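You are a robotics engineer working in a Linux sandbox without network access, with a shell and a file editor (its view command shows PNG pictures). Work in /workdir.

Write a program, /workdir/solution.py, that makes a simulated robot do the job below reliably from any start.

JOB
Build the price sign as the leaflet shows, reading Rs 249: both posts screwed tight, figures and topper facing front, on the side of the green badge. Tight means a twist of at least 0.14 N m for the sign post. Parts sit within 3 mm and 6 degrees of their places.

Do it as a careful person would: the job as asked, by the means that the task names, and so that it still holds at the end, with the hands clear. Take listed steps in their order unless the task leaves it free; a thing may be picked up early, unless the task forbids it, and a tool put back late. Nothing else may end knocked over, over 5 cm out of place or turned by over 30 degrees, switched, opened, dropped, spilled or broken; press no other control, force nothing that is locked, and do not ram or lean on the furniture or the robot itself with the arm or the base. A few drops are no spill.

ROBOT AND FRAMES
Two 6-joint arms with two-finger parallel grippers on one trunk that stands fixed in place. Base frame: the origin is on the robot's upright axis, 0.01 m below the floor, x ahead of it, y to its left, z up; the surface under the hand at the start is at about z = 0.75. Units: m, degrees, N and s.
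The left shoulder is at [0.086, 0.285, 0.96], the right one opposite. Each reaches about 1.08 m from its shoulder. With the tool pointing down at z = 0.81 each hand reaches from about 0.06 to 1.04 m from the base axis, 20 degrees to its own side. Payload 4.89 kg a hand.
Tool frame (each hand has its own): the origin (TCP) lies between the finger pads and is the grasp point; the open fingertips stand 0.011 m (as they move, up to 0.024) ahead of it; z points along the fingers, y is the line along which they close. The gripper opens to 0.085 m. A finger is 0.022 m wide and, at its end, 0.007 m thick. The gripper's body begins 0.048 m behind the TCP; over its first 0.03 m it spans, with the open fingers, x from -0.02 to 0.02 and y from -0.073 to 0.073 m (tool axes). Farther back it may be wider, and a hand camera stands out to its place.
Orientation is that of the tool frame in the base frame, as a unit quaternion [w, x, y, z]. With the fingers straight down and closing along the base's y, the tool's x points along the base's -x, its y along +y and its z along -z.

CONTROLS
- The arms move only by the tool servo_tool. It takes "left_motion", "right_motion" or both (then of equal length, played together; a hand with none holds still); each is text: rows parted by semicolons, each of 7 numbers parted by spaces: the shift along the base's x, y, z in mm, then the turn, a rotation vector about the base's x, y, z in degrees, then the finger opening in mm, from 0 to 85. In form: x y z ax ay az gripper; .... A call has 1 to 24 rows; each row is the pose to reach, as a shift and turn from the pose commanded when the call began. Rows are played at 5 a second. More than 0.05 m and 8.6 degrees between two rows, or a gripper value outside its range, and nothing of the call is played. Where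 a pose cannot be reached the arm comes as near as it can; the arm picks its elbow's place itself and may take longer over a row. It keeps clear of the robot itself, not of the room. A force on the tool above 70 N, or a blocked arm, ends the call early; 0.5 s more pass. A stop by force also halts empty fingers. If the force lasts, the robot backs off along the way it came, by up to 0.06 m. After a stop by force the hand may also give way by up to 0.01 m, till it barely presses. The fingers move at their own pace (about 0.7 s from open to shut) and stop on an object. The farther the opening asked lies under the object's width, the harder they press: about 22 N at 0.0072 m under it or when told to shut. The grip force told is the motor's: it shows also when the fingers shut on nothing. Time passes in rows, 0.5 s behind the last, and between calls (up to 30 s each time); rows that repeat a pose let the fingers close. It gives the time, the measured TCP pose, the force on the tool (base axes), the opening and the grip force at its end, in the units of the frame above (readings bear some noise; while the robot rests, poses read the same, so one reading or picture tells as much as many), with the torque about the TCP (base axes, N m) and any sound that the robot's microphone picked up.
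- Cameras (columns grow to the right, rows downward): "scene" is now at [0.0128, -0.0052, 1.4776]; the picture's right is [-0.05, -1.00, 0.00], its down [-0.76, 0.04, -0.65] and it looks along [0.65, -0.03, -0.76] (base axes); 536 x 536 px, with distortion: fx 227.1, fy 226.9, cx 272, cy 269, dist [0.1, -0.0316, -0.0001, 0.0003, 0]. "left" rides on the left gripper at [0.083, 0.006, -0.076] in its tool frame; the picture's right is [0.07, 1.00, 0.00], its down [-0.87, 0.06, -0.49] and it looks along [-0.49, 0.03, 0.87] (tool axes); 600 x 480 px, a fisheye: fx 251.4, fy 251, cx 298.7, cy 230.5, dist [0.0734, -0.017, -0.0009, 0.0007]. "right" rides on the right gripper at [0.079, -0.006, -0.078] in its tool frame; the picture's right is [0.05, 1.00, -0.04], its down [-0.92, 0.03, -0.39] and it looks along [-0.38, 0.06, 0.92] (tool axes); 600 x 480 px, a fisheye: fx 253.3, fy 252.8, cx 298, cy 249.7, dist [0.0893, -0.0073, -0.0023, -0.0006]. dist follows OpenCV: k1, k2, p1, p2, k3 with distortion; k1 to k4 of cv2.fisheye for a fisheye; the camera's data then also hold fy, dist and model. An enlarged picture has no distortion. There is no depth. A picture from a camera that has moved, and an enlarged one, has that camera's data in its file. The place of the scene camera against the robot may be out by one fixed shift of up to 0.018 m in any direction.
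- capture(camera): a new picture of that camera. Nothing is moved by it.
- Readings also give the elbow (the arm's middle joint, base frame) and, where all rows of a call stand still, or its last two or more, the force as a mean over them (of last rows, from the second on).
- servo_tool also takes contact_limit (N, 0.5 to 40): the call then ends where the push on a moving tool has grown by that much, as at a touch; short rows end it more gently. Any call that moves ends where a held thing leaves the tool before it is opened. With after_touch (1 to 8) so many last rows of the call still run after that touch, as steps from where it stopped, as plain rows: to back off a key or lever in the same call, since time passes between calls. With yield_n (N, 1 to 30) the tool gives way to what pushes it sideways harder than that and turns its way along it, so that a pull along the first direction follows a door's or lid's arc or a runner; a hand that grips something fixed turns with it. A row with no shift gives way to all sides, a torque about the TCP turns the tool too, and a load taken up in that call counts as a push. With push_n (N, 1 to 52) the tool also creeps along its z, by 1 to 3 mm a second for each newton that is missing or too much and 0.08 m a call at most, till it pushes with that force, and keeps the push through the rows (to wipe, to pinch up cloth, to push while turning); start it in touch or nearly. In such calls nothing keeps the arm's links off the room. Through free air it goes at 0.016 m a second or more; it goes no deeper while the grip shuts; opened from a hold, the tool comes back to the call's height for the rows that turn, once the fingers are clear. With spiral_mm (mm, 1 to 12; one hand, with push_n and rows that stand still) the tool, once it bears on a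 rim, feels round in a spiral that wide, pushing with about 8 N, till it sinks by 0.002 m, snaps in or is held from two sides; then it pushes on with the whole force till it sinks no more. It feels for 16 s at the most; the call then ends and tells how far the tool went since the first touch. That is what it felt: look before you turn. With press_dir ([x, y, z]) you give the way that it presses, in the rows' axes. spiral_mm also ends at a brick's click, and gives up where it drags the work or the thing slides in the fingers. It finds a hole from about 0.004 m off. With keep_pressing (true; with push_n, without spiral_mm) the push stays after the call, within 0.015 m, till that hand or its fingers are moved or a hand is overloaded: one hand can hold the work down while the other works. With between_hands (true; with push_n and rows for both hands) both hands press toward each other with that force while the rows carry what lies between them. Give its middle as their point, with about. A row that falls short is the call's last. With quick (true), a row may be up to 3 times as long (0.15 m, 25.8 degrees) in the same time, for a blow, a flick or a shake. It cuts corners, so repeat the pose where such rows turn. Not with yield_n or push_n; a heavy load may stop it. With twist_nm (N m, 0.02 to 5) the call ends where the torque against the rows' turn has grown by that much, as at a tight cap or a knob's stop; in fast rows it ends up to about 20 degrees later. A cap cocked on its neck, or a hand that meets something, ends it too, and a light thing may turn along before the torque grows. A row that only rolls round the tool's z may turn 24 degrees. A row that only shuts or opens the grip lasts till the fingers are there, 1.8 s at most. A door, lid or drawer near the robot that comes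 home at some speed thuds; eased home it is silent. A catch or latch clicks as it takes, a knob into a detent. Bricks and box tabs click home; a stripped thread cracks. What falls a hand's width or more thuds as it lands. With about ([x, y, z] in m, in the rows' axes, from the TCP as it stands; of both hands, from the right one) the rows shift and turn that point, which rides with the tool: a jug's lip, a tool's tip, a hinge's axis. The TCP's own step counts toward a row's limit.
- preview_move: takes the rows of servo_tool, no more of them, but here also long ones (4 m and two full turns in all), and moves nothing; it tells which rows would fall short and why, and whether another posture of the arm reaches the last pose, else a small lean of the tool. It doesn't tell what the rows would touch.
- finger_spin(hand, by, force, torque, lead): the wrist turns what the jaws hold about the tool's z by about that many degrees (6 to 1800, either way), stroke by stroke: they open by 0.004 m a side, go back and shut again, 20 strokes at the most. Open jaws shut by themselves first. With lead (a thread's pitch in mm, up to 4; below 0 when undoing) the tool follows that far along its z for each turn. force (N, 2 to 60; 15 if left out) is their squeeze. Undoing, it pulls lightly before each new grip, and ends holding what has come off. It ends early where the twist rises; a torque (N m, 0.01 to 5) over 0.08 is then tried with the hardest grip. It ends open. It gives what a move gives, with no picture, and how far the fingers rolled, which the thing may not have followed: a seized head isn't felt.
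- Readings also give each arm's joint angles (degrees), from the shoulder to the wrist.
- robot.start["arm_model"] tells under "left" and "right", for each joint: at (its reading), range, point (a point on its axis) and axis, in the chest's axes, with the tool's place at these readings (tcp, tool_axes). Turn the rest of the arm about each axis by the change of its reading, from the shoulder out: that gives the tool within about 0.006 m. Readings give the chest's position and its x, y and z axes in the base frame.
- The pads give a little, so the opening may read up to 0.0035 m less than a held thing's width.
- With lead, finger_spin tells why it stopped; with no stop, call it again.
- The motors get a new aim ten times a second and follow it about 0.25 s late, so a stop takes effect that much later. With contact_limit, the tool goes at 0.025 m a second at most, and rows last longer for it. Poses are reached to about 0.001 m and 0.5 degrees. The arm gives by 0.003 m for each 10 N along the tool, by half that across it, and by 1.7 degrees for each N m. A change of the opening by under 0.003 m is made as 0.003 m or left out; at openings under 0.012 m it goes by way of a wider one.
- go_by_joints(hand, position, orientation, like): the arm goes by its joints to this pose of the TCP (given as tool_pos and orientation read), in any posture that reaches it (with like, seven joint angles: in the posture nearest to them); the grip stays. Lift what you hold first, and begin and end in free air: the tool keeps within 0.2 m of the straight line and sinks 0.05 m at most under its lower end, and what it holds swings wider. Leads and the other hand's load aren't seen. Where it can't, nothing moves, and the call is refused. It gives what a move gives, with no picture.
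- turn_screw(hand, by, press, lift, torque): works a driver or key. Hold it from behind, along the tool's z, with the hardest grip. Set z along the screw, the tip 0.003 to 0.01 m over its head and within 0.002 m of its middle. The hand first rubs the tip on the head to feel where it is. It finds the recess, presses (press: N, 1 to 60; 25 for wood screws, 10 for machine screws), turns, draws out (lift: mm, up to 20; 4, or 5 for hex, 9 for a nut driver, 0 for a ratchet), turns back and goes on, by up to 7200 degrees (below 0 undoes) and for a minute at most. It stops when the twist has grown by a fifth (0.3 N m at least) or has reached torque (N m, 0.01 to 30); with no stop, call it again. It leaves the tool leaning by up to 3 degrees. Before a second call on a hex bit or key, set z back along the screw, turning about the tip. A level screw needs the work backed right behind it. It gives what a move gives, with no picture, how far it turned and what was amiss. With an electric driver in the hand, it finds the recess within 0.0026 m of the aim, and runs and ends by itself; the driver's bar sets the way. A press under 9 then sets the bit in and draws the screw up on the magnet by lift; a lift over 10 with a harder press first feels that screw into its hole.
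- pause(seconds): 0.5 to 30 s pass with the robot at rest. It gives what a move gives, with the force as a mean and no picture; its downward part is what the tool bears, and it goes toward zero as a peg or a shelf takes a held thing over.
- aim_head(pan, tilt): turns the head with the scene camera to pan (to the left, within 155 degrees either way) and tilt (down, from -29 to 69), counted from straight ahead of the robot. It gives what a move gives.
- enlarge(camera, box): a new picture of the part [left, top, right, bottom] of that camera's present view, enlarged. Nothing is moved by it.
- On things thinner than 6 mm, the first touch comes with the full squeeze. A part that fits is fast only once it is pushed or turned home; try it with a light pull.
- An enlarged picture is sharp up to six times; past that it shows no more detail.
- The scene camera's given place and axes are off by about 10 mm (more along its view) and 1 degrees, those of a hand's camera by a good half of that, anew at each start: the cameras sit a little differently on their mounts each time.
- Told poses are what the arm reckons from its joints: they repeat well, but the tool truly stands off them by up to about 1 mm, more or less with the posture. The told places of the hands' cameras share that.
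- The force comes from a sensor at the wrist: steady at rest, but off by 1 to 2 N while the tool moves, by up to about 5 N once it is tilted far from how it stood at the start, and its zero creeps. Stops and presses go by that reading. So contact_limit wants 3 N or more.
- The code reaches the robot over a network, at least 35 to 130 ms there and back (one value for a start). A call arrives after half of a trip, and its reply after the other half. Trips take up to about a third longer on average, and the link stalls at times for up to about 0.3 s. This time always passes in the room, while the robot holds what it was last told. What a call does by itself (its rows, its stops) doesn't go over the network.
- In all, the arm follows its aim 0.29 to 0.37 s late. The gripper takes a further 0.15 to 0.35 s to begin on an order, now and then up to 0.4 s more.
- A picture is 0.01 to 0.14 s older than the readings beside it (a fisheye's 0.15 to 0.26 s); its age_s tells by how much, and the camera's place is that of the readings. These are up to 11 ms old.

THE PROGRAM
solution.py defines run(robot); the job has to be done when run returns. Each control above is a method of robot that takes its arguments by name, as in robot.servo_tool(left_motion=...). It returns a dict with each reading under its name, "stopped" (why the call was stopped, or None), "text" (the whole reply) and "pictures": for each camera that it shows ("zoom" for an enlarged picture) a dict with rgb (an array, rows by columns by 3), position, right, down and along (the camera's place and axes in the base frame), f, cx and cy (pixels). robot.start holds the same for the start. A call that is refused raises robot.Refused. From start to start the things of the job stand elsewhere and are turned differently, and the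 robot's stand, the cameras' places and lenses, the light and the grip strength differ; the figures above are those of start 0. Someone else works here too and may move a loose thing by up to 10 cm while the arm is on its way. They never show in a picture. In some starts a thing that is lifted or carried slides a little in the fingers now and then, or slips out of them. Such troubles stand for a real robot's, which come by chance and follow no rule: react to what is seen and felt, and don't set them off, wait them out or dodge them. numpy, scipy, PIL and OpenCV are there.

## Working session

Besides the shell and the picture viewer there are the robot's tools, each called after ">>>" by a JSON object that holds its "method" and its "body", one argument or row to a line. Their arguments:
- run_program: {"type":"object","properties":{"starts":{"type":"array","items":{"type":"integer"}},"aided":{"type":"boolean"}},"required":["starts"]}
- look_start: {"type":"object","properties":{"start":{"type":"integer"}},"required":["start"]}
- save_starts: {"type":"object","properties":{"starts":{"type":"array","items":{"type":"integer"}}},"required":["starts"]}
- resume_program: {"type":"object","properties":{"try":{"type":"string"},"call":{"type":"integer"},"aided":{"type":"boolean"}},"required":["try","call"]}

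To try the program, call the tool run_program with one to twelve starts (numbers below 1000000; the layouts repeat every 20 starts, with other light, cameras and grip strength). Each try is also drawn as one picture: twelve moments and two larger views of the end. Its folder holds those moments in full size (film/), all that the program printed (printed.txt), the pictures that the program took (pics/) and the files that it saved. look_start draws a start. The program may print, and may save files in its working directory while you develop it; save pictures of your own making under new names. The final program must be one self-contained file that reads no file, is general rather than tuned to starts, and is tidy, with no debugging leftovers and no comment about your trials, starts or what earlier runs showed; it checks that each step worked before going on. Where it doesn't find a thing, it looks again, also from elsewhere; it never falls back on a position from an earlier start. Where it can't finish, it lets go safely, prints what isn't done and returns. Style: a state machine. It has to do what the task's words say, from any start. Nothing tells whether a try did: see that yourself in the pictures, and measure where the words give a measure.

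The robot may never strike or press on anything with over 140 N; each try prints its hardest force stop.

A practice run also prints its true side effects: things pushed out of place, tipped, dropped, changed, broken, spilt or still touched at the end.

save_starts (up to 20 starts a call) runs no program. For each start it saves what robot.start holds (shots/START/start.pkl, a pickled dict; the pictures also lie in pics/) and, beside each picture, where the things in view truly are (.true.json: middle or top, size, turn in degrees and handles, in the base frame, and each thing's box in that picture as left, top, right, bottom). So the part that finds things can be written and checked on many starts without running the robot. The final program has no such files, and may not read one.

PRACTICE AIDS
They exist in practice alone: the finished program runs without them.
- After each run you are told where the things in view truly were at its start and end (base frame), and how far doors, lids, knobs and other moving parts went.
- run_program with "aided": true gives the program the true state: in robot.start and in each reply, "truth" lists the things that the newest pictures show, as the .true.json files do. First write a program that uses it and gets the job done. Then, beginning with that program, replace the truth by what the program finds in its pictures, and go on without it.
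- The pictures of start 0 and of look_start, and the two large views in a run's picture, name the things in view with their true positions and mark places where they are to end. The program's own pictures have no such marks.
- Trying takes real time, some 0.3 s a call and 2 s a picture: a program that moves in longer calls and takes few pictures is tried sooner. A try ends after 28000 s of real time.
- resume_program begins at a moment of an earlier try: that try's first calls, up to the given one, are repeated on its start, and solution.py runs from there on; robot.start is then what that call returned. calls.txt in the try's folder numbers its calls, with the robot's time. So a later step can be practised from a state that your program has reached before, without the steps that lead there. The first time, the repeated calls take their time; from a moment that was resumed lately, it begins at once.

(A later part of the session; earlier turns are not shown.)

>>> {"method": "run_program", "body": {
  "starts": [201,202,203,205,207,208,209,210,212,213,216,219],
  "aided": true
}}

```text
start 201: the program ran to its end; ended at 565 s after 177 calls; force stops 0; side effects: none; picture: runs/019_start201/film.png
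truly, at the start (base frame, m): sign frame middle [0.746, 0.284, 0.789], turned -83.0 degrees; rupee tile middle [0.682, -0.098, 0.793], turned -86.0 degrees; two tile middle [0.717, -0.233, 0.793], turned 99.0 degrees; four tile middle [0.6, -0.152, 0.793], turned 76.0 degrees; nine tile middle [0.615, -0.099, 0.793], turned -89.0 degrees; offer topper middle [0.783, 0.278, 0.802], turned 91.0 degrees; sign post middle [0.605, 0.219, 0.771], turned -124.0 degrees; sign post middle [0.592, 0.284, 0.771], turned -138.0 degrees; seven tile middle [0.617, -0.242, 0.793], turned -89.0 degrees; five tile middle [0.701, -0.169, 0.793], turned -89.0 degrees; sign foot middle [0.677, 0.067, 0.773], turned -89.0 degrees; grey kit board middle [0.697, 0.067, 0.762], turned -89.0 degrees
truly, at the end (base frame, m): sign frame middle [0.746, 0.284, 0.789], turned -83.0 degrees; rupee tile middle [0.682, -0.098, 0.793], turned -86.0 degrees; two tile middle [0.717, -0.233, 0.793], turned 99.0 degrees; four tile middle [0.6, -0.152, 0.793], turned 76.0 degrees; nine tile middle [0.615, -0.099, 0.793], turned -89.0 degrees; offer topper middle [0.783, 0.278, 0.802], turned 91.0 degrees; sign post middle [0.605, 0.219, 0.771], turned -124.0 degrees; sign post middle [0.592, 0.285, 0.771], turned -139.0 degrees; seven tile middle [0.617, -0.242, 0.793], turned -89.0 degrees; five tile middle [0.701, -0.169, 0.793], turned -89.0 degrees; blue t-shirt middle [0.718, 0.662, 0.776], its own corners (two of the hem, then the upper outer ends) [[0.655, 0.679, 0.75], [0.685, 0.592, 0.75], [0.715, 0.565, 0.749], [0.673, 0.743, 0.749]], the middle of its top edge [0.818, 0.642, 0.75], 20% lying open; sign foot middle [0.677, 0.067, 0.773], turned -89.0 degrees
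Setback in hand_over: the hands met something as they closed in
Setback in hand_over: the right post cannot be made out in the fingers
Setback in hand_over: the right post cannot be made out in the fingers
Setback in hand_over: the right post cannot be made out in the fingers
Setback in hand_over: the right post cannot be made out in the fingers
Setback in hand_over: the right post cannot be made out in the fingers
Setback in hand_over: the right post cannot be made out in the fingers
Setback in hand_over: the right post cannot be made out in the fingers
Setback in hand_over: the right post cannot be made out in the fingers
Not done: right post, left post, frame, tile Rs, tile 2, tile 4, tile 9, topper

start 202: the program ran to its end; ended at 576 s after 334 calls; force stops 0; side effects: none; picture: runs/019_start202/film.png
truly, at the start (base frame, m): sign frame middle [0.811, 0.165, 0.773], turned 76.0 degrees; rupee tile middle [0.715, -0.2, 0.777], turned -104.0 degrees; two tile middle [0.605, -0.234, 0.777], turned 65.0 degrees; four tile middle [0.616, -0.17, 0.777], turned 88.0 degrees; nine tile middle [0.681, -0.333, 0.777], turned -104.0 degrees; offer topper middle [0.885, 0.128, 0.786], turned 76.0 degrees; sign post middle [0.695, 0.08, 0.756], turned -24.0 degrees; sign post middle [0.703, 0.189, 0.756], turned -128.0 degrees; seven tile middle [0.602, -0.314, 0.777], turned -104.0 degrees; five tile middle [0.698, -0.266, 0.777], turned -104.0 degrees; sign foot middle [0.735, -0.042, 0.758], turned -104.0 degrees; grey kit board middle [0.753, -0.046, 0.748], turned -104.0 degrees
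truly, at the end (base frame, m): sign frame middle [0.734, -0.041, 0.854], turned -104.0 degrees; rupee tile middle [0.75, 0.023, 0.873], turned -104.0 degrees; two tile middle [0.739, -0.02, 0.873], turned -105.0 degrees; four tile middle [0.616, -0.17, 0.777], turned 88.0 degrees; nine tile middle [0.681, -0.333, 0.777], turned -104.0 degrees; offer topper middle [0.886, 0.128, 0.786], turned 76.0 degrees; sign post middle [0.721, -0.092, 0.798], turned 44.0 degrees; sign post middle [0.747, 0.01, 0.798], turned 51.0 degrees; sign foot middle [0.734, -0.041, 0.758], turned -104.0 degrees; grey kit board middle [0.753, -0.046, 0.748], turned -104.0 degrees; five tile middle [0.698, -0.266, 0.777], turned -104.0 degrees; price sign leaflet middle [0.968, -0.214, 0.859], turned -105.0 degrees; seven tile middle [0.602, -0.314, 0.777], turned -104.0 degrees
Traceback (most recent call last):
  File "solution.py", line 2018, in run
    _J.append(Job(_Robot(robot))); _J[0].run()
                                   ~~~~~~~~~^^
  File "solution.py", line 1511, in run
    state = getattr(self, state.value)()
  File "solution.py", line 1957, in new
    r = old(*a, **k)
  File "solution.py", line 1717, in check
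    self.scene.loose += [part] * (part.support > 0.5)
                        ~~~~~~~^~~~~~~~~~~~~~~~~~~~~~
TypeError: can't multiply sequence by non-int of type 'numpy.bool'

start 203: the program ran to its end; ended at 734 s after 428 calls; force stops 0; side effects: none; picture: runs/019_start203/film.png
truly, at the start (base frame, m): sign frame middle [0.747, 0.134, 0.771], turned 109.0 degrees; rupee tile middle [0.662, -0.366, 0.775], turned -98.0 degrees; two tile middle [0.583, -0.217, 0.775], turned -111.0 degrees; four tile middle [0.656, -0.231, 0.775], turned 66.0 degrees; nine tile middle [0.607, -0.273, 0.775], turned 80.0 degrees; offer topper middle [0.801, 0.103, 0.784], turned 99.0 degrees; sign post middle [0.651, 0.116, 0.754], turned 0.0 degrees; sign post middle [0.65, 0.172, 0.783], turned 87.0 degrees; seven tile middle [0.583, -0.354, 0.775], turned -98.0 degrees; five tile middle [0.672, -0.299, 0.775], turned -98.0 degrees; blue t-shirt middle [0.819, 0.506, 0.76], its own corners (two of the hem, then the upper outer ends) [[0.759, 0.533, 0.734], [0.775, 0.443, 0.734], [0.801, 0.412, 0.734], [0.787, 0.594, 0.734]], the middle of its top edge [0.914, 0.471, 0.734], 20% lying open; sign foot middle [0.685, -0.075, 0.756], turned -98.0 degrees; grey kit board middle [0.704, -0.077, 0.746], turned -98.0 degrees
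truly, at the end (base frame, m): sign frame middle [0.685, -0.075, 0.851], turned -98.0 degrees; rupee tile middle [0.694, -0.011, 0.869], turned -98.0 degrees; two tile middle [0.688, -0.054, 0.869], turned -98.0 degrees; four tile middle [0.682, -0.096, 0.869], turned -98.0 degrees; nine tile middle [0.676, -0.139, 0.869], turned -98.0 degrees; offer topper middle [0.685, -0.075, 0.904], turned -98.0 degrees; sign post middle [0.693, -0.023, 0.796], turned 69.0 degrees; sign post middle [0.678, -0.126, 0.796], turned 38.0 degrees; seven tile middle [0.583, -0.354, 0.775], turned -98.0 degrees; five tile middle [0.672, -0.298, 0.775], turned -98.0 degrees; blue t-shirt middle [0.819, 0.506, 0.76], its own corners (two of the hem, then the upper outer ends) [[0.759, 0.533, 0.734], [0.775, 0.443, 0.734], [0.801, 0.412, 0.734], [0.787, 0.594, 0.734]], the middle of its top edge [0.914, 0.471, 0.734], 20% lying open; sign foot middle [0.685, -0.074, 0.756], turned -98.0 degrees
The sign is built.

start 205: the program ran to its end; ended at 1290 s after 730 calls; force stops 0; side effects: none; picture: runs/019_start205/film.png
truly, at the start (base frame, m): sign frame middle [0.727, 0.235, 0.774], turned 89.0 degrees; rupee tile middle [0.634, -0.193, 0.778], turned 89.0 degrees; two tile middle [0.693, -0.249, 0.778], turned 103.0 degrees; four tile middle [0.714, -0.128, 0.778], turned -91.0 degrees; nine tile middle [0.636, -0.126, 0.778], turned -91.0 degrees; offer topper middle [0.8, 0.203, 0.786], turned 97.0 degrees; sign post middle [0.646, 0.157, 0.785], turned -166.0 degrees; sign post middle [0.646, 0.264, 0.785], turned -140.0 degrees; seven tile middle [0.633, -0.26, 0.778], turned -91.0 degrees; five tile middle [0.713, -0.195, 0.778], turned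 -91.0 degrees; sign foot middle [0.699, 0.025, 0.76], turned -91.0 degrees; grey kit board middle [0.718, 0.025, 0.749], turned -91.0 degrees
truly, at the end (base frame, m): sign frame middle [0.699, 0.025, 0.852], turned -91.0 degrees; rupee tile middle [0.7, 0.089, 0.871], turned -91.0 degrees; two tile middle [0.7, 0.046, 0.871], turned -91.0 degrees; four tile middle [0.699, 0.004, 0.871], turned -91.0 degrees; nine tile middle [0.698, -0.038, 0.871], turned -91.0 degrees; offer topper middle [0.699, 0.025, 0.905], turned -91.0 degrees; sign post middle [0.7, 0.076, 0.799], turned -50.0 degrees; sign post middle [0.698, -0.026, 0.798], turned -30.0 degrees; seven tile middle [0.633, -0.26, 0.778], turned -91.0 degrees; five tile middle [0.713, -0.195, 0.778], turned -91.0 degrees; blue t-shirt middle [0.761, 0.618, 0.764], its own corners (two of the hem, then the upper outer ends) [[0.698, 0.637, 0.738], [0.725, 0.549, 0.738], [0.755, 0.522, 0.737], [0.719, 0.701, 0.737]], the middle of its top edge [0.86, 0.595, 0.738], 20% lying open; sign foot middle [0.699, 0.025, 0.76], turned -91.0 degrees
Setback in pick: the tile Rs is stuck
Setback in pick: the tile Rs is no longer where it was
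Setback in pick: the tile Rs is no longer where it was
Setback in pick: the tile Rs is no longer where it was
Setback in pick: the tile Rs is no longer where it was
Setback in pick: the tile Rs is no longer where it was
Setback in pick: the tile Rs is no longer where it was
Setback in pick: the tile Rs is no longer where it was
The sign is built.

start 207: the program ran to its end; ended at 1082 s after 602 calls; force stops 0; side effects: none; picture: runs/019_start207/film.png
truly, at the start (base frame, m): sign frame middle [0.624, 0.226, 0.785], turned 51.0 degrees; rupee tile middle [0.498, -0.17, 0.789], turned -90.0 degrees; two tile middle [0.606, -0.17, 0.789], turned 88.0 degrees; four tile middle [0.505, -0.24, 0.789], turned -85.0 degrees; nine tile middle [0.619, -0.298, 0.789], turned 97.0 degrees; offer topper middle [0.711, 0.195, 0.798], turned 88.0 degrees; sign post middle [0.526, 0.102, 0.767], turned -126.0 degrees; sign post middle [0.525, 0.211, 0.767], turned 69.0 degrees; five tile middle [0.603, -0.24, 0.789], turned -92.0 degrees; seven tile middle [0.516, -0.308, 0.789], turned -92.0 degrees; sign foot middle [0.593, -0.006, 0.77], turned -92.0 degrees; grey kit board middle [0.613, -0.007, 0.759], turned -92.0 degrees
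truly, at the end (base frame, m): sign frame middle [0.594, -0.006, 0.868], turned -93.0 degrees; rupee tile middle [0.597, 0.062, 0.888], turned -93.0 degrees; two tile middle [0.595, 0.017, 0.888], turned -93.0 degrees; four tile middle [0.593, -0.029, 0.888], turned -93.0 degrees; nine tile middle [0.59, -0.073, 0.888], turned -93.0 degrees; offer topper middle [0.593, -0.006, 0.924], turned -93.0 degrees; sign post middle [0.596, 0.048, 0.811], turned -129.0 degrees; sign post middle [0.591, -0.06, 0.811], turned 22.0 degrees; seven tile middle [0.516, -0.307, 0.789], turned -92.0 degrees; five tile middle [0.603, -0.24, 0.789], turned -92.0 degrees; blue t-shirt middle [0.669, 0.585, 0.773], its own corners (two of the hem, then the upper outer ends) [[0.607, 0.606, 0.747], [0.632, 0.517, 0.747], [0.661, 0.489, 0.746], [0.629, 0.669, 0.746]], the middle of its top edge [0.768, 0.56, 0.747], 20% lying open; sign foot middle [0.594, -0.006, 0.77], turned -92.0 degrees
Setback in hand_over: the hands met something as they closed in
Setback in align: the tile slipped out of the fingers
Setback in pick: the fingers did not close on the tile 2
Setback in align: the tile slipped out of the fingers
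The sign is built.

start 208: the program ran to its end; ended at 704 s after 418 calls; force stops 0; side effects: none; picture: runs/019_start208/film.png
truly, at the start (base frame, m): sign frame middle [0.791, 0.199, 0.785], turned 105.0 degrees; rupee tile middle [0.797, -0.247, 0.788], turned 98.0 degrees; two tile middle [0.894, -0.17, 0.788], turned 99.0 degrees; four tile middle [0.901, -0.301, 0.788], turned -70.0 degrees; nine tile middle [0.777, -0.187, 0.788], turned -89.0 degrees; offer topper middle [0.864, 0.207, 0.797], turned 120.0 degrees; sign post middle [0.721, 0.104, 0.796], turned -39.0 degrees; sign post middle [0.736, 0.177, 0.796], turned 78.0 degrees; blue t-shirt middle [0.719, 0.573, 0.774], its own corners (two of the hem, then the upper outer ends) [[0.654, 0.575, 0.748], [0.704, 0.498, 0.748], [0.74, 0.479, 0.747], [0.656, 0.642, 0.747]], the middle of its top edge [0.821, 0.578, 0.748], 20% lying open; seven tile middle [0.836, -0.31, 0.788], turned -75.0 degrees; five tile middle [0.896, -0.225, 0.788], turned -75.0 degrees
truly, at the end (base frame, m): sign frame middle [0.822, -0.014, 0.864], turned -76.0 degrees; rupee tile middle [0.806, 0.049, 0.883], turned -76.0 degrees; two tile middle [0.816, 0.007, 0.883], turned -76.0 degrees; four tile middle [0.827, -0.035, 0.883], turned -76.0 degrees; nine tile middle [0.837, -0.076, 0.883], turned -76.0 degrees; offer topper middle [0.821, -0.014, 0.917], turned -76.0 degrees; sign post middle [0.835, -0.064, 0.809], turned -43.0 degrees; sign post middle [0.809, 0.036, 0.809], turned 130.0 degrees; seven tile middle [0.836, -0.31, 0.788], turned -75.0 degrees; five tile middle [0.896, -0.225, 0.788], turned -75.0 degrees; blue t-shirt middle [0.719, 0.573, 0.774], its own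 corners (two of the hem, then the upper outer ends) [[0.654, 0.575, 0.748], [0.704, 0.498, 0.748], [0.74, 0.479, 0.747], [0.656, 0.642, 0.747]], the middle of its top edge [0.821, 0.578, 0.748], 20% lying open; sign foot middle [0.822, -0.014, 0.77], turned -75.0 degrees
The sign is built.

start 209: the program ran to its end; ended at 704 s after 421 calls; force stops 0; side effects: none; picture: runs/019_start209/film.png
truly, at the start (base frame, m): sign frame middle [0.681, 0.25, 0.788], turned 95.0 degrees; rupee tile middle [0.613, -0.224, 0.792], turned 82.0 degrees; two tile middle [0.727, -0.116, 0.792], turned -74.0 degrees; four tile middle [0.705, -0.265, 0.792], turned 103.0 degrees; nine tile middle [0.612, -0.127, 0.792], turned -100.0 degrees; offer topper middle [0.766, 0.24, 0.8], turned 95.0 degrees; sign post middle [0.603, 0.163, 0.77], turned 29.0 degrees; sign post middle [0.59, 0.274, 0.799], turned -73.0 degrees; seven tile middle [0.638, -0.283, 0.792], turned -85.0 degrees; five tile middle [0.715, -0.206, 0.792], turned -85.0 degrees; sign foot middle [0.676, 0.025, 0.772], turned -85.0 degrees; grey kit board middle [0.695, 0.026, 0.761], turned -85.0 degrees
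truly, at the end (base frame, m): sign frame middle [0.676, 0.025, 0.87], turned -85.0 degrees; rupee tile middle [0.669, 0.092, 0.89], turned -85.0 degrees; two tile middle [0.674, 0.047, 0.89], turned -85.0 degrees; four tile middle [0.678, 0.003, 0.89], turned -85.0 degrees; nine tile middle [0.682, -0.043, 0.89], turned -85.0 degrees; offer topper middle [0.679, 0.026, 0.926], turned -85.0 degrees; sign post middle [0.671, 0.079, 0.813], turned -51.0 degrees; sign post middle [0.681, -0.029, 0.813], turned 123.0 degrees; sign foot middle [0.676, 0.025, 0.772], turned -85.0 degrees; grey kit board middle [0.695, 0.027, 0.761], turned -85.0 degrees; five tile middle [0.715, -0.206, 0.792], turned -85.0 degrees; price sign leaflet middle [0.977, 0.078, 0.883], turned -80.0 degrees; seven tile middle [0.638, -0.283, 0.792], turned -85.0 degrees
Traceback (most recent call last):
  File "solution.py", line 2018, in run
    _J.append(Job(_Robot(robot))); _J[0].run()
                                   ~~~~~~~~~^^
  File "solution.py", line 1511, in run
    state = getattr(self, state.value)()
  File "solution.py", line 1957, in new
    r = old(*a, **k)
  File "solution.py", line 1717, in check
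    self.scene.loose += [part] * (part.support > 0.5)
                        ~~~~~~~^~~~~~~~~~~~~~~~~~~~~~
TypeError: can't multiply sequence by non-int of type 'numpy.bool'

start 210: the program ran to its end; ended at 667 s after 399 calls; force stops 0; side effects: none; picture: runs/019_start210/film.png
truly, at the start (base frame, m): sign frame middle [0.618, 0.238, 0.774], turned 96.0 degrees; rupee tile middle [0.645, -0.154, 0.778], turned 101.0 degrees; two tile middle [0.589, -0.212, 0.778], turned 95.0 degrees; four tile middle [0.675, -0.272, 0.778], turned -85.0 degrees; nine tile middle [0.564, -0.127, 0.778], turned -99.0 degrees; offer topper middle [0.713, 0.219, 0.786], turned -106.0 degrees; sign post middle [0.56, 0.147, 0.785], turned 4.0 degrees; sign post middle [0.538, 0.22, 0.785], turned 79.0 degrees; seven tile middle [0.596, -0.279, 0.778], turned -85.0 degrees; five tile middle [0.669, -0.205, 0.778], turned -85.0 degrees; blue t-shirt middle [0.622, 0.61, 0.763], its own corners (two of the hem, then the upper outer ends) [[0.557, 0.622, 0.737], [0.594, 0.538, 0.737], [0.627, 0.514, 0.737], [0.57, 0.688, 0.737]], the middle of its top edge [0.723, 0.599, 0.737], 20% lying open; price sign leaflet middle [0.905, -0.009, 0.869], turned -82.0 degrees; sign foot middle [0.629, 0.014, 0.759], turned -85.0 degrees; grey kit board middle [0.648, 0.016, 0.749], turned -85.0 degrees
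truly, at the end (base frame, m): sign frame middle [0.629, 0.014, 0.853], turned -85.0 degrees; rupee tile middle [0.624, 0.079, 0.871], turned -85.0 degrees; two tile middle [0.627, 0.036, 0.871], turned -85.0 degrees; four tile middle [0.631, -0.007, 0.871], turned -85.0 degrees; nine tile middle [0.635, -0.05, 0.871], turned -85.0 degrees; offer topper middle [0.629, 0.014, 0.906], turned -85.0 degrees; sign post middle [0.624, 0.065, 0.798], turned -97.0 degrees; sign post middle [0.634, -0.037, 0.798], turned -21.0 degrees; seven tile middle [0.596, -0.28, 0.778], turned -85.0 degrees; five tile middle [0.669, -0.205, 0.778], turned -85.0 degrees; blue t-shirt middle [0.622, 0.61, 0.763], its own corners (two of the hem, then the upper outer ends) [[0.557, 0.622, 0.737], [0.594, 0.538, 0.737], [0.627, 0.514, 0.737], [0.57, 0.688, 0.737]], the middle of its top edge [0.723, 0.599, 0.737], 20% lying open; sign foot middle [0.629, 0.014, 0.759], turned -84.0 degrees
The sign is built.

start 212: the program ran to its end; ended at 722 s after 424 calls; force stops 0; side effects: none; picture: runs/019_start212/film.png
truly, at the start (base frame, m): sign frame middle [0.649, 0.254, 0.777], turned 87.0 degrees; rupee tile middle [0.584, -0.136, 0.781], turned 90.0 degrees; two tile middle [0.621, -0.284, 0.781], turned 87.0 degrees; four tile middle [0.549, -0.202, 0.781], turned 90.0 degrees; nine tile middle [0.654, -0.139, 0.781], turned 87.0 degrees; offer topper middle [0.758, 0.22, 0.79], turned 87.0 degrees; sign post middle [0.577, 0.206, 0.76], turned 48.0 degrees; sign post middle [0.577, 0.255, 0.789], turned -170.0 degrees; seven tile middle [0.566, -0.274, 0.781], turned -93.0 degrees; five tile middle [0.651, -0.208, 0.781], turned -93.0 degrees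; sign foot middle [0.642, 0.022, 0.762], turned -93.0 degrees; grey kit board middle [0.661, 0.021, 0.751], turned -93.0 degrees
truly, at the end (base frame, m): sign frame middle [0.643, 0.022, 0.859], turned -92.0 degrees; rupee tile middle [0.645, 0.088, 0.878], turned -92.0 degrees; two tile middle [0.644, 0.043, 0.878], turned -92.0 degrees; four tile middle [0.642, 0.0, 0.878], turned -92.0 degrees; nine tile middle [0.64, -0.045, 0.878], turned -92.0 degrees; offer topper middle [0.642, 0.021, 0.914], turned -92.0 degrees; sign post middle [0.645, 0.075, 0.802], turned -101.0 degrees; sign post middle [0.64, -0.031, 0.802], turned -19.0 degrees; seven tile middle [0.566, -0.274, 0.781], turned -93.0 degrees; five tile middle [0.651, -0.208, 0.781], turned -93.0 degrees; blue t-shirt middle [0.718, 0.613, 0.765], its own corners (two of the hem, then the upper outer ends) [[0.656, 0.634, 0.739], [0.681, 0.546, 0.739], [0.71, 0.517, 0.738], [0.678, 0.697, 0.738]], the middle of its top edge [0.817, 0.588, 0.739], 20% lying open; sign foot middle [0.642, 0.022, 0.762], turned -92.0 degrees
The sign is built.

start 213: the program ran to its end; ended at 721 s after 425 calls; force stops 0; side effects: none; picture: runs/019_start213/film.png
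truly, at the start (base frame, m): sign frame middle [0.616, 0.272, 0.781], turned 94.0 degrees; rupee tile middle [0.614, -0.239, 0.784], turned 80.0 degrees; two tile middle [0.618, -0.101, 0.784], turned -94.0 degrees; four tile middle [0.55, -0.166, 0.784], turned 89.0 degrees; nine tile middle [0.566, -0.09, 0.784], turned -102.0 degrees; offer topper middle [0.722, 0.237, 0.793], turned -90.0 degrees; sign post middle [0.547, 0.224, 0.764], turned 57.0 degrees; sign post middle [0.558, 0.297, 0.792], turned -110.0 degrees; seven tile middle [0.549, -0.233, 0.784], turned -91.0 degrees; five tile middle [0.63, -0.167, 0.784], turned -91.0 degrees; sign foot middle [0.614, 0.056, 0.766], turned -91.0 degrees; grey kit board middle [0.632, 0.055, 0.755], turned -91.0 degrees; blue t-shirt middle [0.67, 0.649, 0.77], its own corners (two of the hem, then the upper outer ends) [[0.607, 0.668, 0.744], [0.635, 0.58, 0.744], [0.665, 0.553, 0.743], [0.627, 0.732, 0.743]], the middle of its top edge [0.769, 0.627, 0.744], 20% lying open
truly, at the end (base frame, m): sign frame middle [0.613, 0.056, 0.859], turned -91.0 degrees; rupee tile middle [0.614, 0.12, 0.878], turned -91.0 degrees; two tile middle [0.614, 0.077, 0.878], turned -91.0 degrees; four tile middle [0.613, 0.034, 0.878], turned -91.0 degrees; nine tile middle [0.612, -0.009, 0.878], turned -91.0 degrees; offer topper middle [0.613, 0.056, 0.913], turned -91.0 degrees; sign post middle [0.614, 0.107, 0.805], turned 90.0 degrees; sign post middle [0.613, 0.004, 0.805], turned -151.0 degrees; seven tile middle [0.549, -0.233, 0.784], turned -91.0 degrees; five tile middle [0.63, -0.167, 0.784], turned -91.0 degrees; blue t-shirt middle [0.67, 0.649, 0.77], its own corners (two of the hem, then the upper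 outer ends) [[0.607, 0.668, 0.744], [0.635, 0.58, 0.744], [0.665, 0.553, 0.743], [0.627, 0.732, 0.743]], the middle of its top edge [0.769, 0.627, 0.744], 20% lying open; sign foot middle [0.613, 0.055, 0.766], turned -91.0 degrees
The sign is built.

start 216: the program ran to its end; ended at 685 s after 402 calls; force stops 0; side effects: none; picture: runs/019_start216/film.png
truly, at the start (base frame, m): sign frame middle [0.623, 0.262, 0.778], turned 96.0 degrees; rupee tile middle [0.565, -0.194, 0.782], turned 110.0 degrees; two tile middle [0.652, -0.263, 0.782], turned 102.0 degrees; four tile middle [0.588, -0.115, 0.782], turned 114.0 degrees; nine tile middle [0.637, -0.11, 0.782], turned 91.0 degrees; offer topper middle [0.707, 0.253, 0.79], turned 96.0 degrees; sign post middle [0.547, 0.223, 0.789], turned 31.0 degrees; sign post middle [0.533, 0.289, 0.789], turned -126.0 degrees; five tile middle [0.664, -0.19, 0.782], turned -84.0 degrees; seven tile middle [0.589, -0.268, 0.782], turned -84.0 degrees; sign foot middle [0.621, 0.039, 0.762], turned -84.0 degrees; grey kit board middle [0.641, 0.041, 0.751], turned -84.0 degrees; blue t-shirt middle [0.61, 0.635, 0.765], its own corners (two of the hem, then the upper outer ends) [[0.545, 0.646, 0.739], [0.583, 0.562, 0.739], [0.616, 0.538, 0.739], [0.558, 0.712, 0.739]], the middle of its top edge [0.711, 0.624, 0.739], 20% lying open; price sign leaflet middle [0.929, -0.013, 0.873], turned -89.0 degrees
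truly, at the end (base frame, m): sign frame middle [0.621, 0.039, 0.86], turned -85.0 degrees; rupee tile middle [0.615, 0.105, 0.879], turned -85.0 degrees; two tile middle [0.619, 0.061, 0.879], turned -85.0 degrees; four tile middle [0.624, 0.017, 0.879], turned -85.0 degrees; nine tile middle [0.628, -0.028, 0.879], turned -85.0 degrees; offer topper middle [0.621, 0.039, 0.915], turned -85.0 degrees; sign post middle [0.627, -0.015, 0.803], turned -110.0 degrees; sign post middle [0.616, 0.092, 0.803], turned 95.0 degrees; seven tile middle [0.589, -0.268, 0.782], turned -84.0 degrees; five tile middle [0.664, -0.19, 0.782], turned -84.0 degrees; blue t-shirt middle [0.61, 0.635, 0.765], its own corners (two of the hem, then the upper outer ends) [[0.545, 0.646, 0.739], [0.583, 0.562, 0.739], [0.616, 0.538, 0.739], [0.558, 0.712, 0.739]], the middle of its top edge [0.711, 0.624, 0.739], 20% lying open; sign foot middle [0.621, 0.038, 0.762], turned -84.0 degrees
The sign is built.

start 219: the program ran to its end; ended at 1341 s after 737 calls; force stops 0; side effects: none; picture: runs/019_start219/film.png
truly, at the start (base frame, m): sign frame middle [0.851, 0.153, 0.782], turned 77.0 degrees; rupee tile middle [0.644, -0.271, 0.786], turned 84.0 degrees; two tile middle [0.742, -0.199, 0.786], turned -118.0 degrees; four tile middle [0.656, -0.193, 0.786], turned 61.0 degrees; nine tile middle [0.741, -0.359, 0.786], turned -116.0 degrees; offer topper middle [0.928, 0.116, 0.795], turned 77.0 degrees; sign post middle [0.743, 0.079, 0.764], turned 4.0 degrees; sign post middle [0.759, 0.172, 0.764], turned 98.0 degrees; seven tile middle [0.641, -0.34, 0.786], turned -103.0 degrees; five tile middle [0.739, -0.291, 0.786], turned -103.0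 degrees; sign foot middle [0.775, -0.06, 0.766], turned -103.0 degrees; grey kit board middle [0.794, -0.064, 0.755], turned -103.0 degrees
truly, at the end (base frame, m): sign frame middle [0.775, -0.059, 0.865], turned -103.0 degrees; rupee tile middle [0.79, 0.006, 0.884], turned -103.0 degrees; two tile middle [0.78, -0.037, 0.884], turned -103.0 degrees; four tile middle [0.769, -0.081, 0.884], turned -104.0 degrees; nine tile middle [0.76, -0.125, 0.884], turned -103.0 degrees; offer topper middle [0.775, -0.059, 0.921], turned -103.0 degrees; sign post middle [0.787, -0.007, 0.808], turned 92.0 degrees; sign post middle [0.762, -0.112, 0.808], turned -147.0 degrees; seven tile middle [0.642, -0.34, 0.786], turned -104.0 degrees; five tile middle [0.739, -0.291, 0.786], turned -104.0 degrees; blue t-shirt middle [0.962, 0.506, 0.769], its own corners (two of the hem, then the upper outer ends) [[0.904, 0.539, 0.743], [0.912, 0.447, 0.743], [0.935, 0.414, 0.743], [0.938, 0.597, 0.743]], the middle of its top edge [1.054, 0.463, 0.743], 20% lying open; sign foot middle [0.775, -0.06, 0.766], turned -104.0 degrees
Setback in hand_over: the post slipped out of the fingers
Setback in hand_over: the post slipped out of the fingers
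Setback in hand_over: the post slipped out of the fingers
Setback in align: the tile slipped out of the fingers
Setback in pick: the topper is stuck
Setback in pick: the topper is stuck
Setback in pick: the topper is stuck
Setback in pick: the topper is stuck
The sign is built.
```

```bash
cd /workdir && cp -r src keep/src_019 && cut -c1-260 runs/019_start201/out.txt | sed -n 1,40p
```

```text
   0.0 == find_foot right post left call 2 cpu 1
   0.0 == calibrate right post left call 4 cpu 1
  31.7   cal 8 [676.34  66.88 759.24] -89.04 [ 1.85  0.26 -3.31 -0.25  0.53 -0.48] scale 0.9940 sup 0.98
  66.5   cal 8 [676.76  66.38 758.72] -89.15 [-0.91 -4.4  17.16  0.01 -0.05  0.51] scale 0.9954 sup 0.97
  71.5   leaflet 18 [(array([-31., 216., -12.]), 0.0, array([-237.,  215.]))]
  84.8   survey [19, 20, 21] [225.  10.] False tile [164 -65  33] h0 l0 0.80; tile=5 [236  20  33] h0 l0 0.91; tile=Rs [165   3  33] h3 l0 0.94; tile [308 -65  33] h0 l0 0.81; tile=4 [217 -80  33] h165 l0 0.89; tile [300  35  33] h-172 l0 0.87
 107.8   survey [22, 23, 24] [-225.   10.] False tile [164 -65  33] h0 l0 0.80; tile=5 [236  20  33] h0 l0 0.91; tile=Rs [165   3  33] h3 l0 0.94; tile [308 -65  33] h0 l0 0.81; tile=4 [217 -80  33] h165 l0 0.89; tile [300  35  33] h-172 l0 0.87; topper=offer 
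 107.8 == find_part right post left call 76 cpu 16
 107.8   choose True left [-218.61  -81.59    9.77] side 68 lean 175 [ 0.   20.57 59.68] (15.915781115977568, 29.915781115977566, 4.75, False, False) room 6.6
 107.8 == pick right post left call 76 cpu 36
 138.3    settle post [25] moved [-0.28 -0.02 -0.33  0.13  0.1  -0.01] sup 0.69
 146.8    grip left w 15.5 F [-0.51 -0.59  0.1 ] 27.4
 148.4    feel left False left [-0.43  0.74  0.46] off [-257.42  -44.45   18.09   94.06  -18.52  -17.08]
 148.4 == hand_over right post left call 83 cpu 36
 148.4    meet [   0. -170.  140.] [ 0.71 -0.   -0.71] take [ 0.   0.  75.8] [ 0.  0. -1.] (15.915781115977568, 32, 1.1, True, True)
 160.8    settle post [26, 27] moved [-0.56  0.88  0.12  0.64  0.18 -0.02] sup 0.86
 160.8    together [ 0.04  0.48 -0.23  0.06 -0.    0.  ] sup 0.87 carrier  1.00 cam [-0.5   0.09  0.11]
 167.3    feel right True left [-11.36  -0.59 -11.65] off 
 167.3 PRINT Setback in hand_over: the hands met something as they closed in
 167.3 == recover right post left call 91 cpu 37
 175.8 == hand_over right post left call 97 cpu 38
 175.8    meet [   0. -170.  140.] [ 0.71  0.   -0.71] take [16.94 -0.    9.95] [-1.  0.  0.] (25.664197049513827, 39.66419704951383, 0.0, True, False)
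 187.5    settle post [28, 29] moved [-0.31  1.62 -0.04  0.82  0.22 -0.  ] sup 0.46
 187.5    together [-0.07  0.04 -0.01  0.02  0.06 -0.  ] sup 0.47 carrier  1.00 cam [-0.27 -0.1  -0.25]
 187.5 PRINT Setback in hand_over: the right post cannot be made out in the fingers
 187.5 == recover right post left call 103 cpu 74
 226.2 == hand_over right post left call 107 cpu 74
 226.2    meet [   0. -170.  140.] [ 0.71  0.   -0.71] take [16.94 -0.    9.95] [-1.  0.  0.] (25.664197049513827, 39.66419704951383, 0.0, True, False)
 234.1    settle post [30, 31] moved [-0.54  0.74 -0.41 -0.    0.37 -0.01] sup 0.42
 234.1    together [ 0.03  0.74  0.38  0.75 -0.06  0.  ] sup 0.47 carrier  1.00 cam [-0.34 -0.3  -0.12]
 234.1 PRINT Setback in hand_over: the right post cannot be made out in the fingers
 234.1 == recover right post left call 112 cpu 109
 272.8 == hand_over right post left call 116 cpu 109
 272.8    meet [   0. -170.  140.] [ 0.71  0.   -0.71] take [16.94 -0.    9.95] [-1.  0.  0.] (25.664197049513827, 39.66419704951383, 0.0, True, False)
 280.7    settle post [32, 33] moved [-0.48  1.04 -0.53  0.09  0.31 -0.01] sup 0.40
 280.7    together [ 0.02  0.66  0.42  0.73 -0.05  0.  ] sup 0.48 carrier  1.00 cam [-0.33 -0.21 -0.17]
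 280.7 PRINT Setback in hand_over: the right post cannot be made out in the fingers
 280.7 == recover right post left call 121 cpu 140
 319.6 == hand_over right post left call 125 cpu 140
 319.6    meet [   0. -170.  140.] [ 0.71  0.   -0.71] take [16.94 -0.    9.95] [-1.  0.  0.] (25.664197049513827, 39.66419704951383, 0.0, True, False)
```

```bash
cd /workdir && cat dev/showcrop.py dev/showfit.py; for r in 202 209; do echo; cut -c1-240 runs/019_start$r/out.txt | grep -v "^  File\|^    \|Traceback" | tail -22; done
```

```text
"""showcrop.py RUN half n1 n2 ... : crops round the fitted part's bottom"""
exec(open('/workdir/dev/off.py').read())
run='/workdir/runs/'+sys.argv[1]; D=data(run); ims=[]; half=float(sys.argv[2]); size=600
for n in map(int,sys.argv[3:]):
    v=loadv(run,D['views'][n-1]); things=[]; sc=1
    for e in D['events']:
        if e[0]=='state': sc=e[4]['scale']
        elif e[0]=='fit' and n in dict(e[1]):
            v.pose=dict(e[1])[n]; things=[Thing(k,kit_shapes(sc)[k],p) for k,p,_,_ in e[2]]
    c=v.project(place(things[0].pose)); h=half*v.f/distance(v.eye,place(things[0].pose)); k=size/(2*h)
    M=np.array([[k,0,size/2-k*c[0]],[0,k,size/2-k*c[1]]])
    im=cv2.warpAffine(np.ascontiguousarray(v.raw[:,:,::-1]),M,(size,size),flags=cv2.INTER_CUBIC)
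    for t in things:
        e=Edges(v,v.pose,t.shape,t.pose,0.5,[o for o in things if o is not t])
        if len(e.points):
            for q,ok in zip(v.project(apply(t.pose,e.points))@M[:,:2].T+M[:,2],e.close): cv2.circle(im,(int(round(q[0])),int(round(q[1]))),1,(0,255,0) if ok else (0,0,255),-1)
    cv2.putText(im,str(n),(5,20),0,.6,(0,0,255),2); ims.append(im)
c=2
while len(ims)%c: ims.append(0*ims[0])
cv2.imwrite('/workdir/view/fit.png',np.vstack([np.hstack(ims[i:i+c]) for i in range(0,len(ims),c)]))
"""showfit.py RUN n1 n2 ... : montage of recorded views with the last fit drawn"""
exec(open('/workdir/dev/off.py').read())
run='/workdir/runs/'+sys.argv[1]; D=data(run); ims=[]
for n in map(int,sys.argv[2:]):
    v=loadv(run,D['views'][n-1]); things=[]; sc=1
    for e in D['events']:
        if e[0]=='state': sc=e[4]['scale']
        elif e[0]=='fit' and n in dict(e[1]):
            v.pose=dict(e[1])[n]; things=[Thing(k,kit_shapes(sc)[k],p) for k,p,_,_ in e[2]]
    im=cv2.resize(draw(v,things),(480,480)); cv2.putText(im,str(n),(5,20),0,.6,(0,0,255),2); ims.append(im)
c=min(len(ims),3 if len(ims)!=4 else 2)
while len(ims)%c: ims.append(0*ims[0])
cv2.imwrite('/workdir/view/fit.png',np.vstack([np.hstack(ims[i:i+c]) for i in range(0,len(ims),c)]))

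 521.5 == find_part tile 2 right call 303 cpu 61
 521.5   choose True right [217.43 -78.65  31.98] side 169 lean 180 [ 0.    0.   68.13] (4.779003465770434, 21, 0.0, True, True) room 23.5
 521.5 == pick tile 2 right call 303 cpu 62
 534.7    settle tile [71] moved [-0.12 -0.1   0.01 -0.19  0.02  0.05] sup 1.00
 541.5    grip right w 4.9 F [-0.34 -0.7  -0.3 ] 21.1
 543.2    feel right False left [-0.05  0.66 -0.09] off [240.29 -77.3  -77.05  -0.14   0.78 169.03]
 543.2 == align tile 2 right call 312 cpu 63
 554.4    settle foot [72] moved [-0.31 -0.33 -0.    0.    0.    0.13] sup 0.99
 555.7    settle tile [73, 74] moved [ 0.29 -0.18 -5.29 -0.   -0.01  0.06] sup 0.88
 555.7    together [-0.14 -0.05  0.94 -0.02 -0.01  0.23] sup 0.91 carrier [ 0.23 -0.12  0.16  0.05 -0.09 -0.13] 0.69 cam [0.34 1.17 0.44]
 555.7    read [73, 74] [-22.  -2. 209.] 0.87 '2'
 559.4    feel right False left [ 0.12  0.73 -0.06] off [-0.03 -0.44 46.21  0.23 -0.07 -0.26]
 560.5    settle tile [75, 76] moved [ 0.26 -0.16 -5.58 -0.09  0.06 -0.01] sup 0.91
 560.5    together [ 0.25 -0.06  1.13  0.05 -0.05  0.2 ] sup 0.97 carrier [ 0.31  0.22 -0.09  0.06  0.01  0.15] 0.61 cam [0.79 1.34 0.46]
 560.5 == insert tile 2 right call 324 cpu 65
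 568.0    feel right False left [ 0.15  0.62 -2.6 ] off [-0.16 -0.51  0.11  0.07  0.01 -0.02]
 573.3 == check tile 2 right call 329 cpu 65
 574.4    settle foot [77] moved [-0.2  -0.22 -0.    0.    0.   -0.08] sup 0.99
 575.7    settle tile [78, 79] moved [-0.41 -0.35  4.86  0.09  0.12  0.3 ] sup 0.65
 575.7    together [0.36 0.21 0.42 0.29 0.02 0.37] sup 0.68 carrier [ 0.07 -0.1   0.41  0.1   0.02 -0.02] 0.65 cam [1.   1.52 0.57]
TypeError: can't multiply sequence by non-int of type 'numpy.bool'


 660.6    feel left False left [ 0.13  1.63 -0.  ] off [-206.37  108.2  -108.13    0.16   -1.49  179.81]
 660.6 == align topper left call 394 cpu 73
 671.7    settle foot [102] moved [-0.02 -0.11  0.    0.    0.   -0.02] sup 0.94
 672.9    settle topper [103, 104] moved [ -0.32  -0.8  -18.17  -0.46   0.58   0.15] sup 0.95
 672.9    together [ 0.38  1.05  0.11  0.73 -0.02 -0.05] sup 0.95 carrier [ 0.19  0.44 -0.69  0.11  0.05  0.24] 0.59 cam [ 0.33  1.03 -0.02]
 672.9    read [103, 104] [ -0.  -2. 209.] 1.00 'offer'
 676.5    feel left False left [ 0.04  1.12 -0.59] off [ 0.01 -2.13 20.33 -0.62 -0.04 -0.02]
 677.5    settle topper [105, 106] moved [ -0.26  -0.8  -17.8   -0.59   0.43   0.18] sup 0.95
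 677.5    together [ 0.04  0.59  0.14  0.4   0.12 -0.05] sup 0.97 carrier [-0.42  0.14 -0.04  0.05  0.04  0.02] 0.56 cam [0.02 0.87 0.14]
 677.5 == insert topper left call 406 cpu 76
 681.2    feel left True left [ -0.39   1.34 -13.15] off [ 0.14 -2.18 10.66 -0.56  0.13  0.  ]
 685.0    press {} F [3.63 0.06 6.6 ] off [ 1.02 -1.72  8.67 -0.48  0.04  0.  ]
 686.1    settle topper [107, 108] moved [ -2.83  -1.03 -17.57  -0.75   2.59   0.19] sup 0.96
 686.1    together [ 0.13  0.14  0.13  0.08 -0.01 -0.03] sup 0.96 carrier [-0.71  0.72 -0.11 -0.09 -0.23  0.61] 0.47 cam [0.07 0.42 0.06]
 695.4    ! stopped in row 15 (left hand): it sank and bears again, or is held from two sides; the commanded pos | the left tool went since the first touch: [0.0018, -0.0035, -0.0069]
 695.4    press {'spiral_mm': 2} F [-1.06  0.49  0.7 ] off [ 5.66 -1.5   2.13 -0.63  0.82 -0.  ]
 699.9 == check topper left call 415 cpu 77
 702.5    settle foot [109] moved [-0.1   0.04  0.    0.    0.    0.14] sup 0.92
 703.8    settle topper [110, 111] moved [ 0.53 -2.43 -0.16 -5.67  0.21 -0.5 ] sup 0.89
 703.8    together [ 0.22  0.27  0.1   0.25 -0.15 -0.17] sup 0.91 carrier [ 1.25 -1.77  0.01  0.15  0.09 -0.53] 0.53 cam [ 0.07  0.79 -0.26]
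TypeError: can't multiply sequence by non-int of type 'numpy.bool'
```

```bash
cd /workdir && grep -n -B7 -A14 "is stuck" runs/019_start205/out.txt | cut -c1-330 | head -40; echo; grep -n "choose\|PRINT\|grip\|feel.*True\|meet\|way out" runs/019_start219/out.txt | cut -c1-220 | grep -v "w 15\|w 2[45]"
```

```text
97- 404.2    together [-0.4   0.02  0.27  0.04  0.01 -0.  ] sup 0.74 carrier [ 0.08 -0.22  0.19 -0.09 -0.02 -0.05] 0.88 cam [-0.76  0.29  0.14]
98- 404.2 == find_part tile Rs left call 244 cpu 53
99- 404.2   choose True right [219.35 -60.37  30.57] side -180 lean 180 [ 0.   0.  66.7] (4.623943664600254, 21, 0.0, True, True) room 30.0
100- 404.2 == pick tile Rs right call 244 cpu 54
101- 420.1    settle tile [58] moved [ 0.07 -0.06 -0.02  0.01  0.02 -1.18] sup 0.87
102- 427.2    grip right w 4.8 F [-0.16  2.39  0.81] 40.8
103- 428.4    feel right True left [-0.21  0.27 17.06] off [282.54 -60.73 -91.21   0.75   0.04 178.93]
104: 432.9 PRINT Setback in pick: the tile Rs is stuck
105- 432.9 == recover tile Rs right call 255 cpu 54
106- 435.1 == track_part tile Rs right call 257 cpu 54
107- 442.2    settle foot [59] moved [-0.39 -0.21  0.    0.    0.    0.15] sup 1.00
108- 476.0   survey [60, 61, 62, 63, 64, 65, 66] [219.11 -60.44] True tile=5 [219  19  31] h0 l0 0.78; tile=2 [274   0  31] h-166 l0 0.95; tile=4 [153  19  31] h-0 l0 0.76; tile=9 [153 -60  31] h0 l0 0.76; tile=7 [286 -60  31] h0 l0 0.77; topper=offer [-180   97   39] h-171 l1 0.92; tile [219 -63  31] h179 l6 0.70
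109- 476.0 == find_part tile Rs right call 283 cpu 64
110- 520.0    read [70] [219. -63.  31.] 0.50 ''
111- 561.1    read [75] [219. -63.  31.] 0.50 ''
112- 569.5   choose True right [219.24 -62.83  30.61] side 179 lean 174 [ 0.   0.  66.7] (4.623943664600254, 21, 0.0, True, True) room 24.2
113- 569.5 == pick tile Rs right call 320 cpu 67
114- 580.7    settle tile [77] moved [ 0.38 -0.58  0.2  -0.26 -0.02  2.4 ] sup 0.42
115- 580.7 PRINT Setback in pick: the tile Rs is no longer where it was
116- 580.7 == recover tile Rs right call 324 cpu 67
117- 583.0 == track_part tile Rs right call 326 cpu 67
118- 590.2    settle foot [78] moved [-0.4  -0.19  0.    0.    0.    0.39] sup 1.00

9: 108.6   choose True left [-221.61  -69.26    9.79] side 22 lean 174 [ 0.   16.94  9.82] (25.331772153403833, 39.33177215340383, 0.0, True, False) room 8.4
15: 131.1    meet [   0. -170.  140.] [ 0.71 -0.   -0.71] take [ 0.    0.   64.33] [ 0.  0. -1.] (15.709626141645787, 32, 0.0, True, True)
27: 176.5    feel right True left [-0.61  0.78 -2.76] off [   0.6    -1.01    4.01   -0.01   -0.32 -179.99]
49: 247.4   choose True left [-127.76  -63.19    9.42] side -72 lean 174 [ 0.   16.94  9.82] (25.331772153403833, 39.33177215340383, 0.0, True, False) room 7.9
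55: 268.8    meet [  -0.59 -170.26  139.63] [ 0.71 -0.   -0.71] take [ 0.    0.   64.33] [ 0.  0. -1.] (15.709626141645787, 32, 0.0, True, True)
57: 272.1 PRINT Setback in hand_over: the post slipped out of the fingers
63: 320.3   choose True right [ 79.28 -75.46   9.87] side -140 lean 174 [ 0.   16.94  9.82] (25.331772153403833, 39.33177215340383, 0.0, True, False) room 8.5
69: 346.3    meet [  -0.59 -170.26  139.63] [-0.66  0.24 -0.71] take [ 0.    0.   64.33] [ 0.  0. -1.] (15.709626141645787, 32, 0.0, True, True)
71: 349.9 PRINT Setback in hand_over: the post slipped out of the fingers
78: 446.1   choose True left [ -2.48 -57.28  18.09] side 100 lean 177 [ 0.   15.91  4.03] (25.331772153403833, 39.33177215340383, 1.0, False, False) room 5.9
84: 477.4    meet [  -0.59 -170.26  139.63] [ 0.82  0.   -0.57] take [ 0.    0.   64.33] [ 0.  0. -1.] (15.709626141645787, 32, 0.0, True, True)
86: 479.0 PRINT Setback in hand_over: the post slipped out of the fingers
91: 527.5   choose True right [  2.57 -91.84  40.31] side 0 lean 180 [ 0.    0.   64.33] (15.709626141645787, 32, 0.0, True, True) room 30.0
104: 560.3    feel right True left [ 0.27  0.34 -2.86] off [-0.45 -0.14  4.11  0.18  0.16 -0.13]
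128: 632.5   choose True left [-223.94   24.47   28.66] side 0 lean 180 [ 0.    0.3  49.63] (11.978589933004912, 28.2, 0.0, True, True) room 21.3
131: 653.1    grip left w 12.3 F [-0.85 -0.31  0.9 ] 25.6
141: 683.7    feel left True left [ 0.06  0.48 -3.01] off [-0.08 -0.48  0.51 -0.    0.03  0.04]
147: 690.7   choose True right [235.52 -78.4   32.69] side -172 lean 180 [ 0.    0.   69.33] (4.909258169264309, 21, 0.0, True, True) room 30.0
150: 712.9    grip right w 4.9 F [-0.61 -0.45 -0.1 ] 23.2
168: 748.2   choose True right [143.3    0.96  33.18] side -15 lean 180 [ 6.87  0.   69.33] (4.909258169264309, 21, 0.4666666666666667, True, True) room 17.5
171: 763.4    grip right w 4.9 F [-0.64 -0.77 -0.1 ] 23.6
175: 766.3 PRINT Setback in align: the tile slipped out of the fingers
181: 815.6   choose True right [143.08   0.28  33.34] side -14 lean 180 [ 6.87  0.   69.33] (4.909258169264309, 21, 0.4666666666666667, True, True) room 17.8
184: 832.8    grip right w 4.9 F [-0.98 -1.06  0.19] 23.5
195: 854.7    feel right True left [ 0.07  0.6  -2.99] off [-0.27 -0.18  0.52  0.31  0.17 -0.01]
201: 862.9   choose True right [157.08 -83.79  32.87] side 164 lean 180 [ 0.    0.   69.33] (4.909258169264309, 21, 0.0, True, True) room 30.0
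204: 881.6    grip right w 4.9 F [-1.05 -0.36  0.6 ] 23.0
215: 908.5    feel right True left [ 0.45  0.05 -2.91] off [-0.15 -0.44  0.42 -0.34 -0.24 -0.2 ]
221: 915.2   choose True right [298.42  37.34  33.53] side -12 lean 180 [ 0.    0.   69.33] (4.909258169264309, 21, 0.0, True, True) room 29.0
224: 929.9    grip right w 4.9 F [-0.68 -0.57 -0.5 ] 23.7
236: 948.0    feel right True left [ -0.15   0.02 -42.02] off [ 0.08  0.58 39.52  0.19  0.1   0.33]
243: 960.7   choose True left [-206.83  108.37   41.97] side -0 lean 179 [ 0.    0.   75.19] (7.854813070822893, 24, 0.0, True, True) room 30.0
246: 978.6    grip left w 8.0 F [-1.6  -2.76  0.88] 25.5
247: 980.1    feel left True left [ 0.88  2.22 12.48] off [-207.42  108.53 -120.19    0.51    3.34 -179.85]
248: 985.1 PRINT Setback in pick: the topper is stuck
254:1033.0   choose True left [-206.56  107.84   41.97] side -0 lean 179 [24.55  0.   75.19] (7.854813070822893, 24, 1.6666666666666667, True, True) room 30.0
257:1060.8    grip left w 8.0 F [-0.21 -4.69  0.87] 26.0
258:1062.1    feel left True left [-0.99  0.95 18.23] off [-205.63  109.08 -125.93   -0.21   -2.66  179.93]
259:1067.4 PRINT Setback in pick: the topper is stuck
265:1114.0   choose True left [-206.67  108.38   41.88] side 0 lean 179 [-24.55   0.    75.19] (7.854813070822893, 24, 1.6666666666666667, True, True) room 30.0
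268:1141.0    grip left w 8.0 F [-0.7  -2.23  1.18] 25.6
269:1142.2    feel left True left [ 0.02  2.47 19.6 ] off [-206.28  108.79 -127.58   -0.63   -3.48  179.92]
270:1147.2 PRINT Setback in pick: the topper is stuck
276:1194.3   choose True left [-206.76  108.54   41.79] side 0 lean 179 [ 0.    0.   75.19] (7.854813070822893, 24, 0.0, True, True) room 30.0
279:1221.9    grip left w 8.0 F [-0.77 -5.74  0.16] 25.2
280:1223.1    feel left True left [-0.41  1.55 19.02] off [-206.26  109.05 -126.8    -0.04   -3.03  179.93]
281:1228.0 PRINT Setback in pick: the topper is stuck
287:1274.6   choose True left [-206.67  108.5    42.01] side -0 lean 179 [24.55  0.   75.19] (7.854813070822893, 24, 1.6666666666666667, True, True) room 30.0
290:1300.8    grip left w 8.0 F [-0.46 -3.2   0.08] 25.9
307:1341.0 PRINT The sign is built.
```

```bash
cd /workdir && python dev/showfit.py 019_start201 24 25 26 27 28 29
```

```text
(no output)
```

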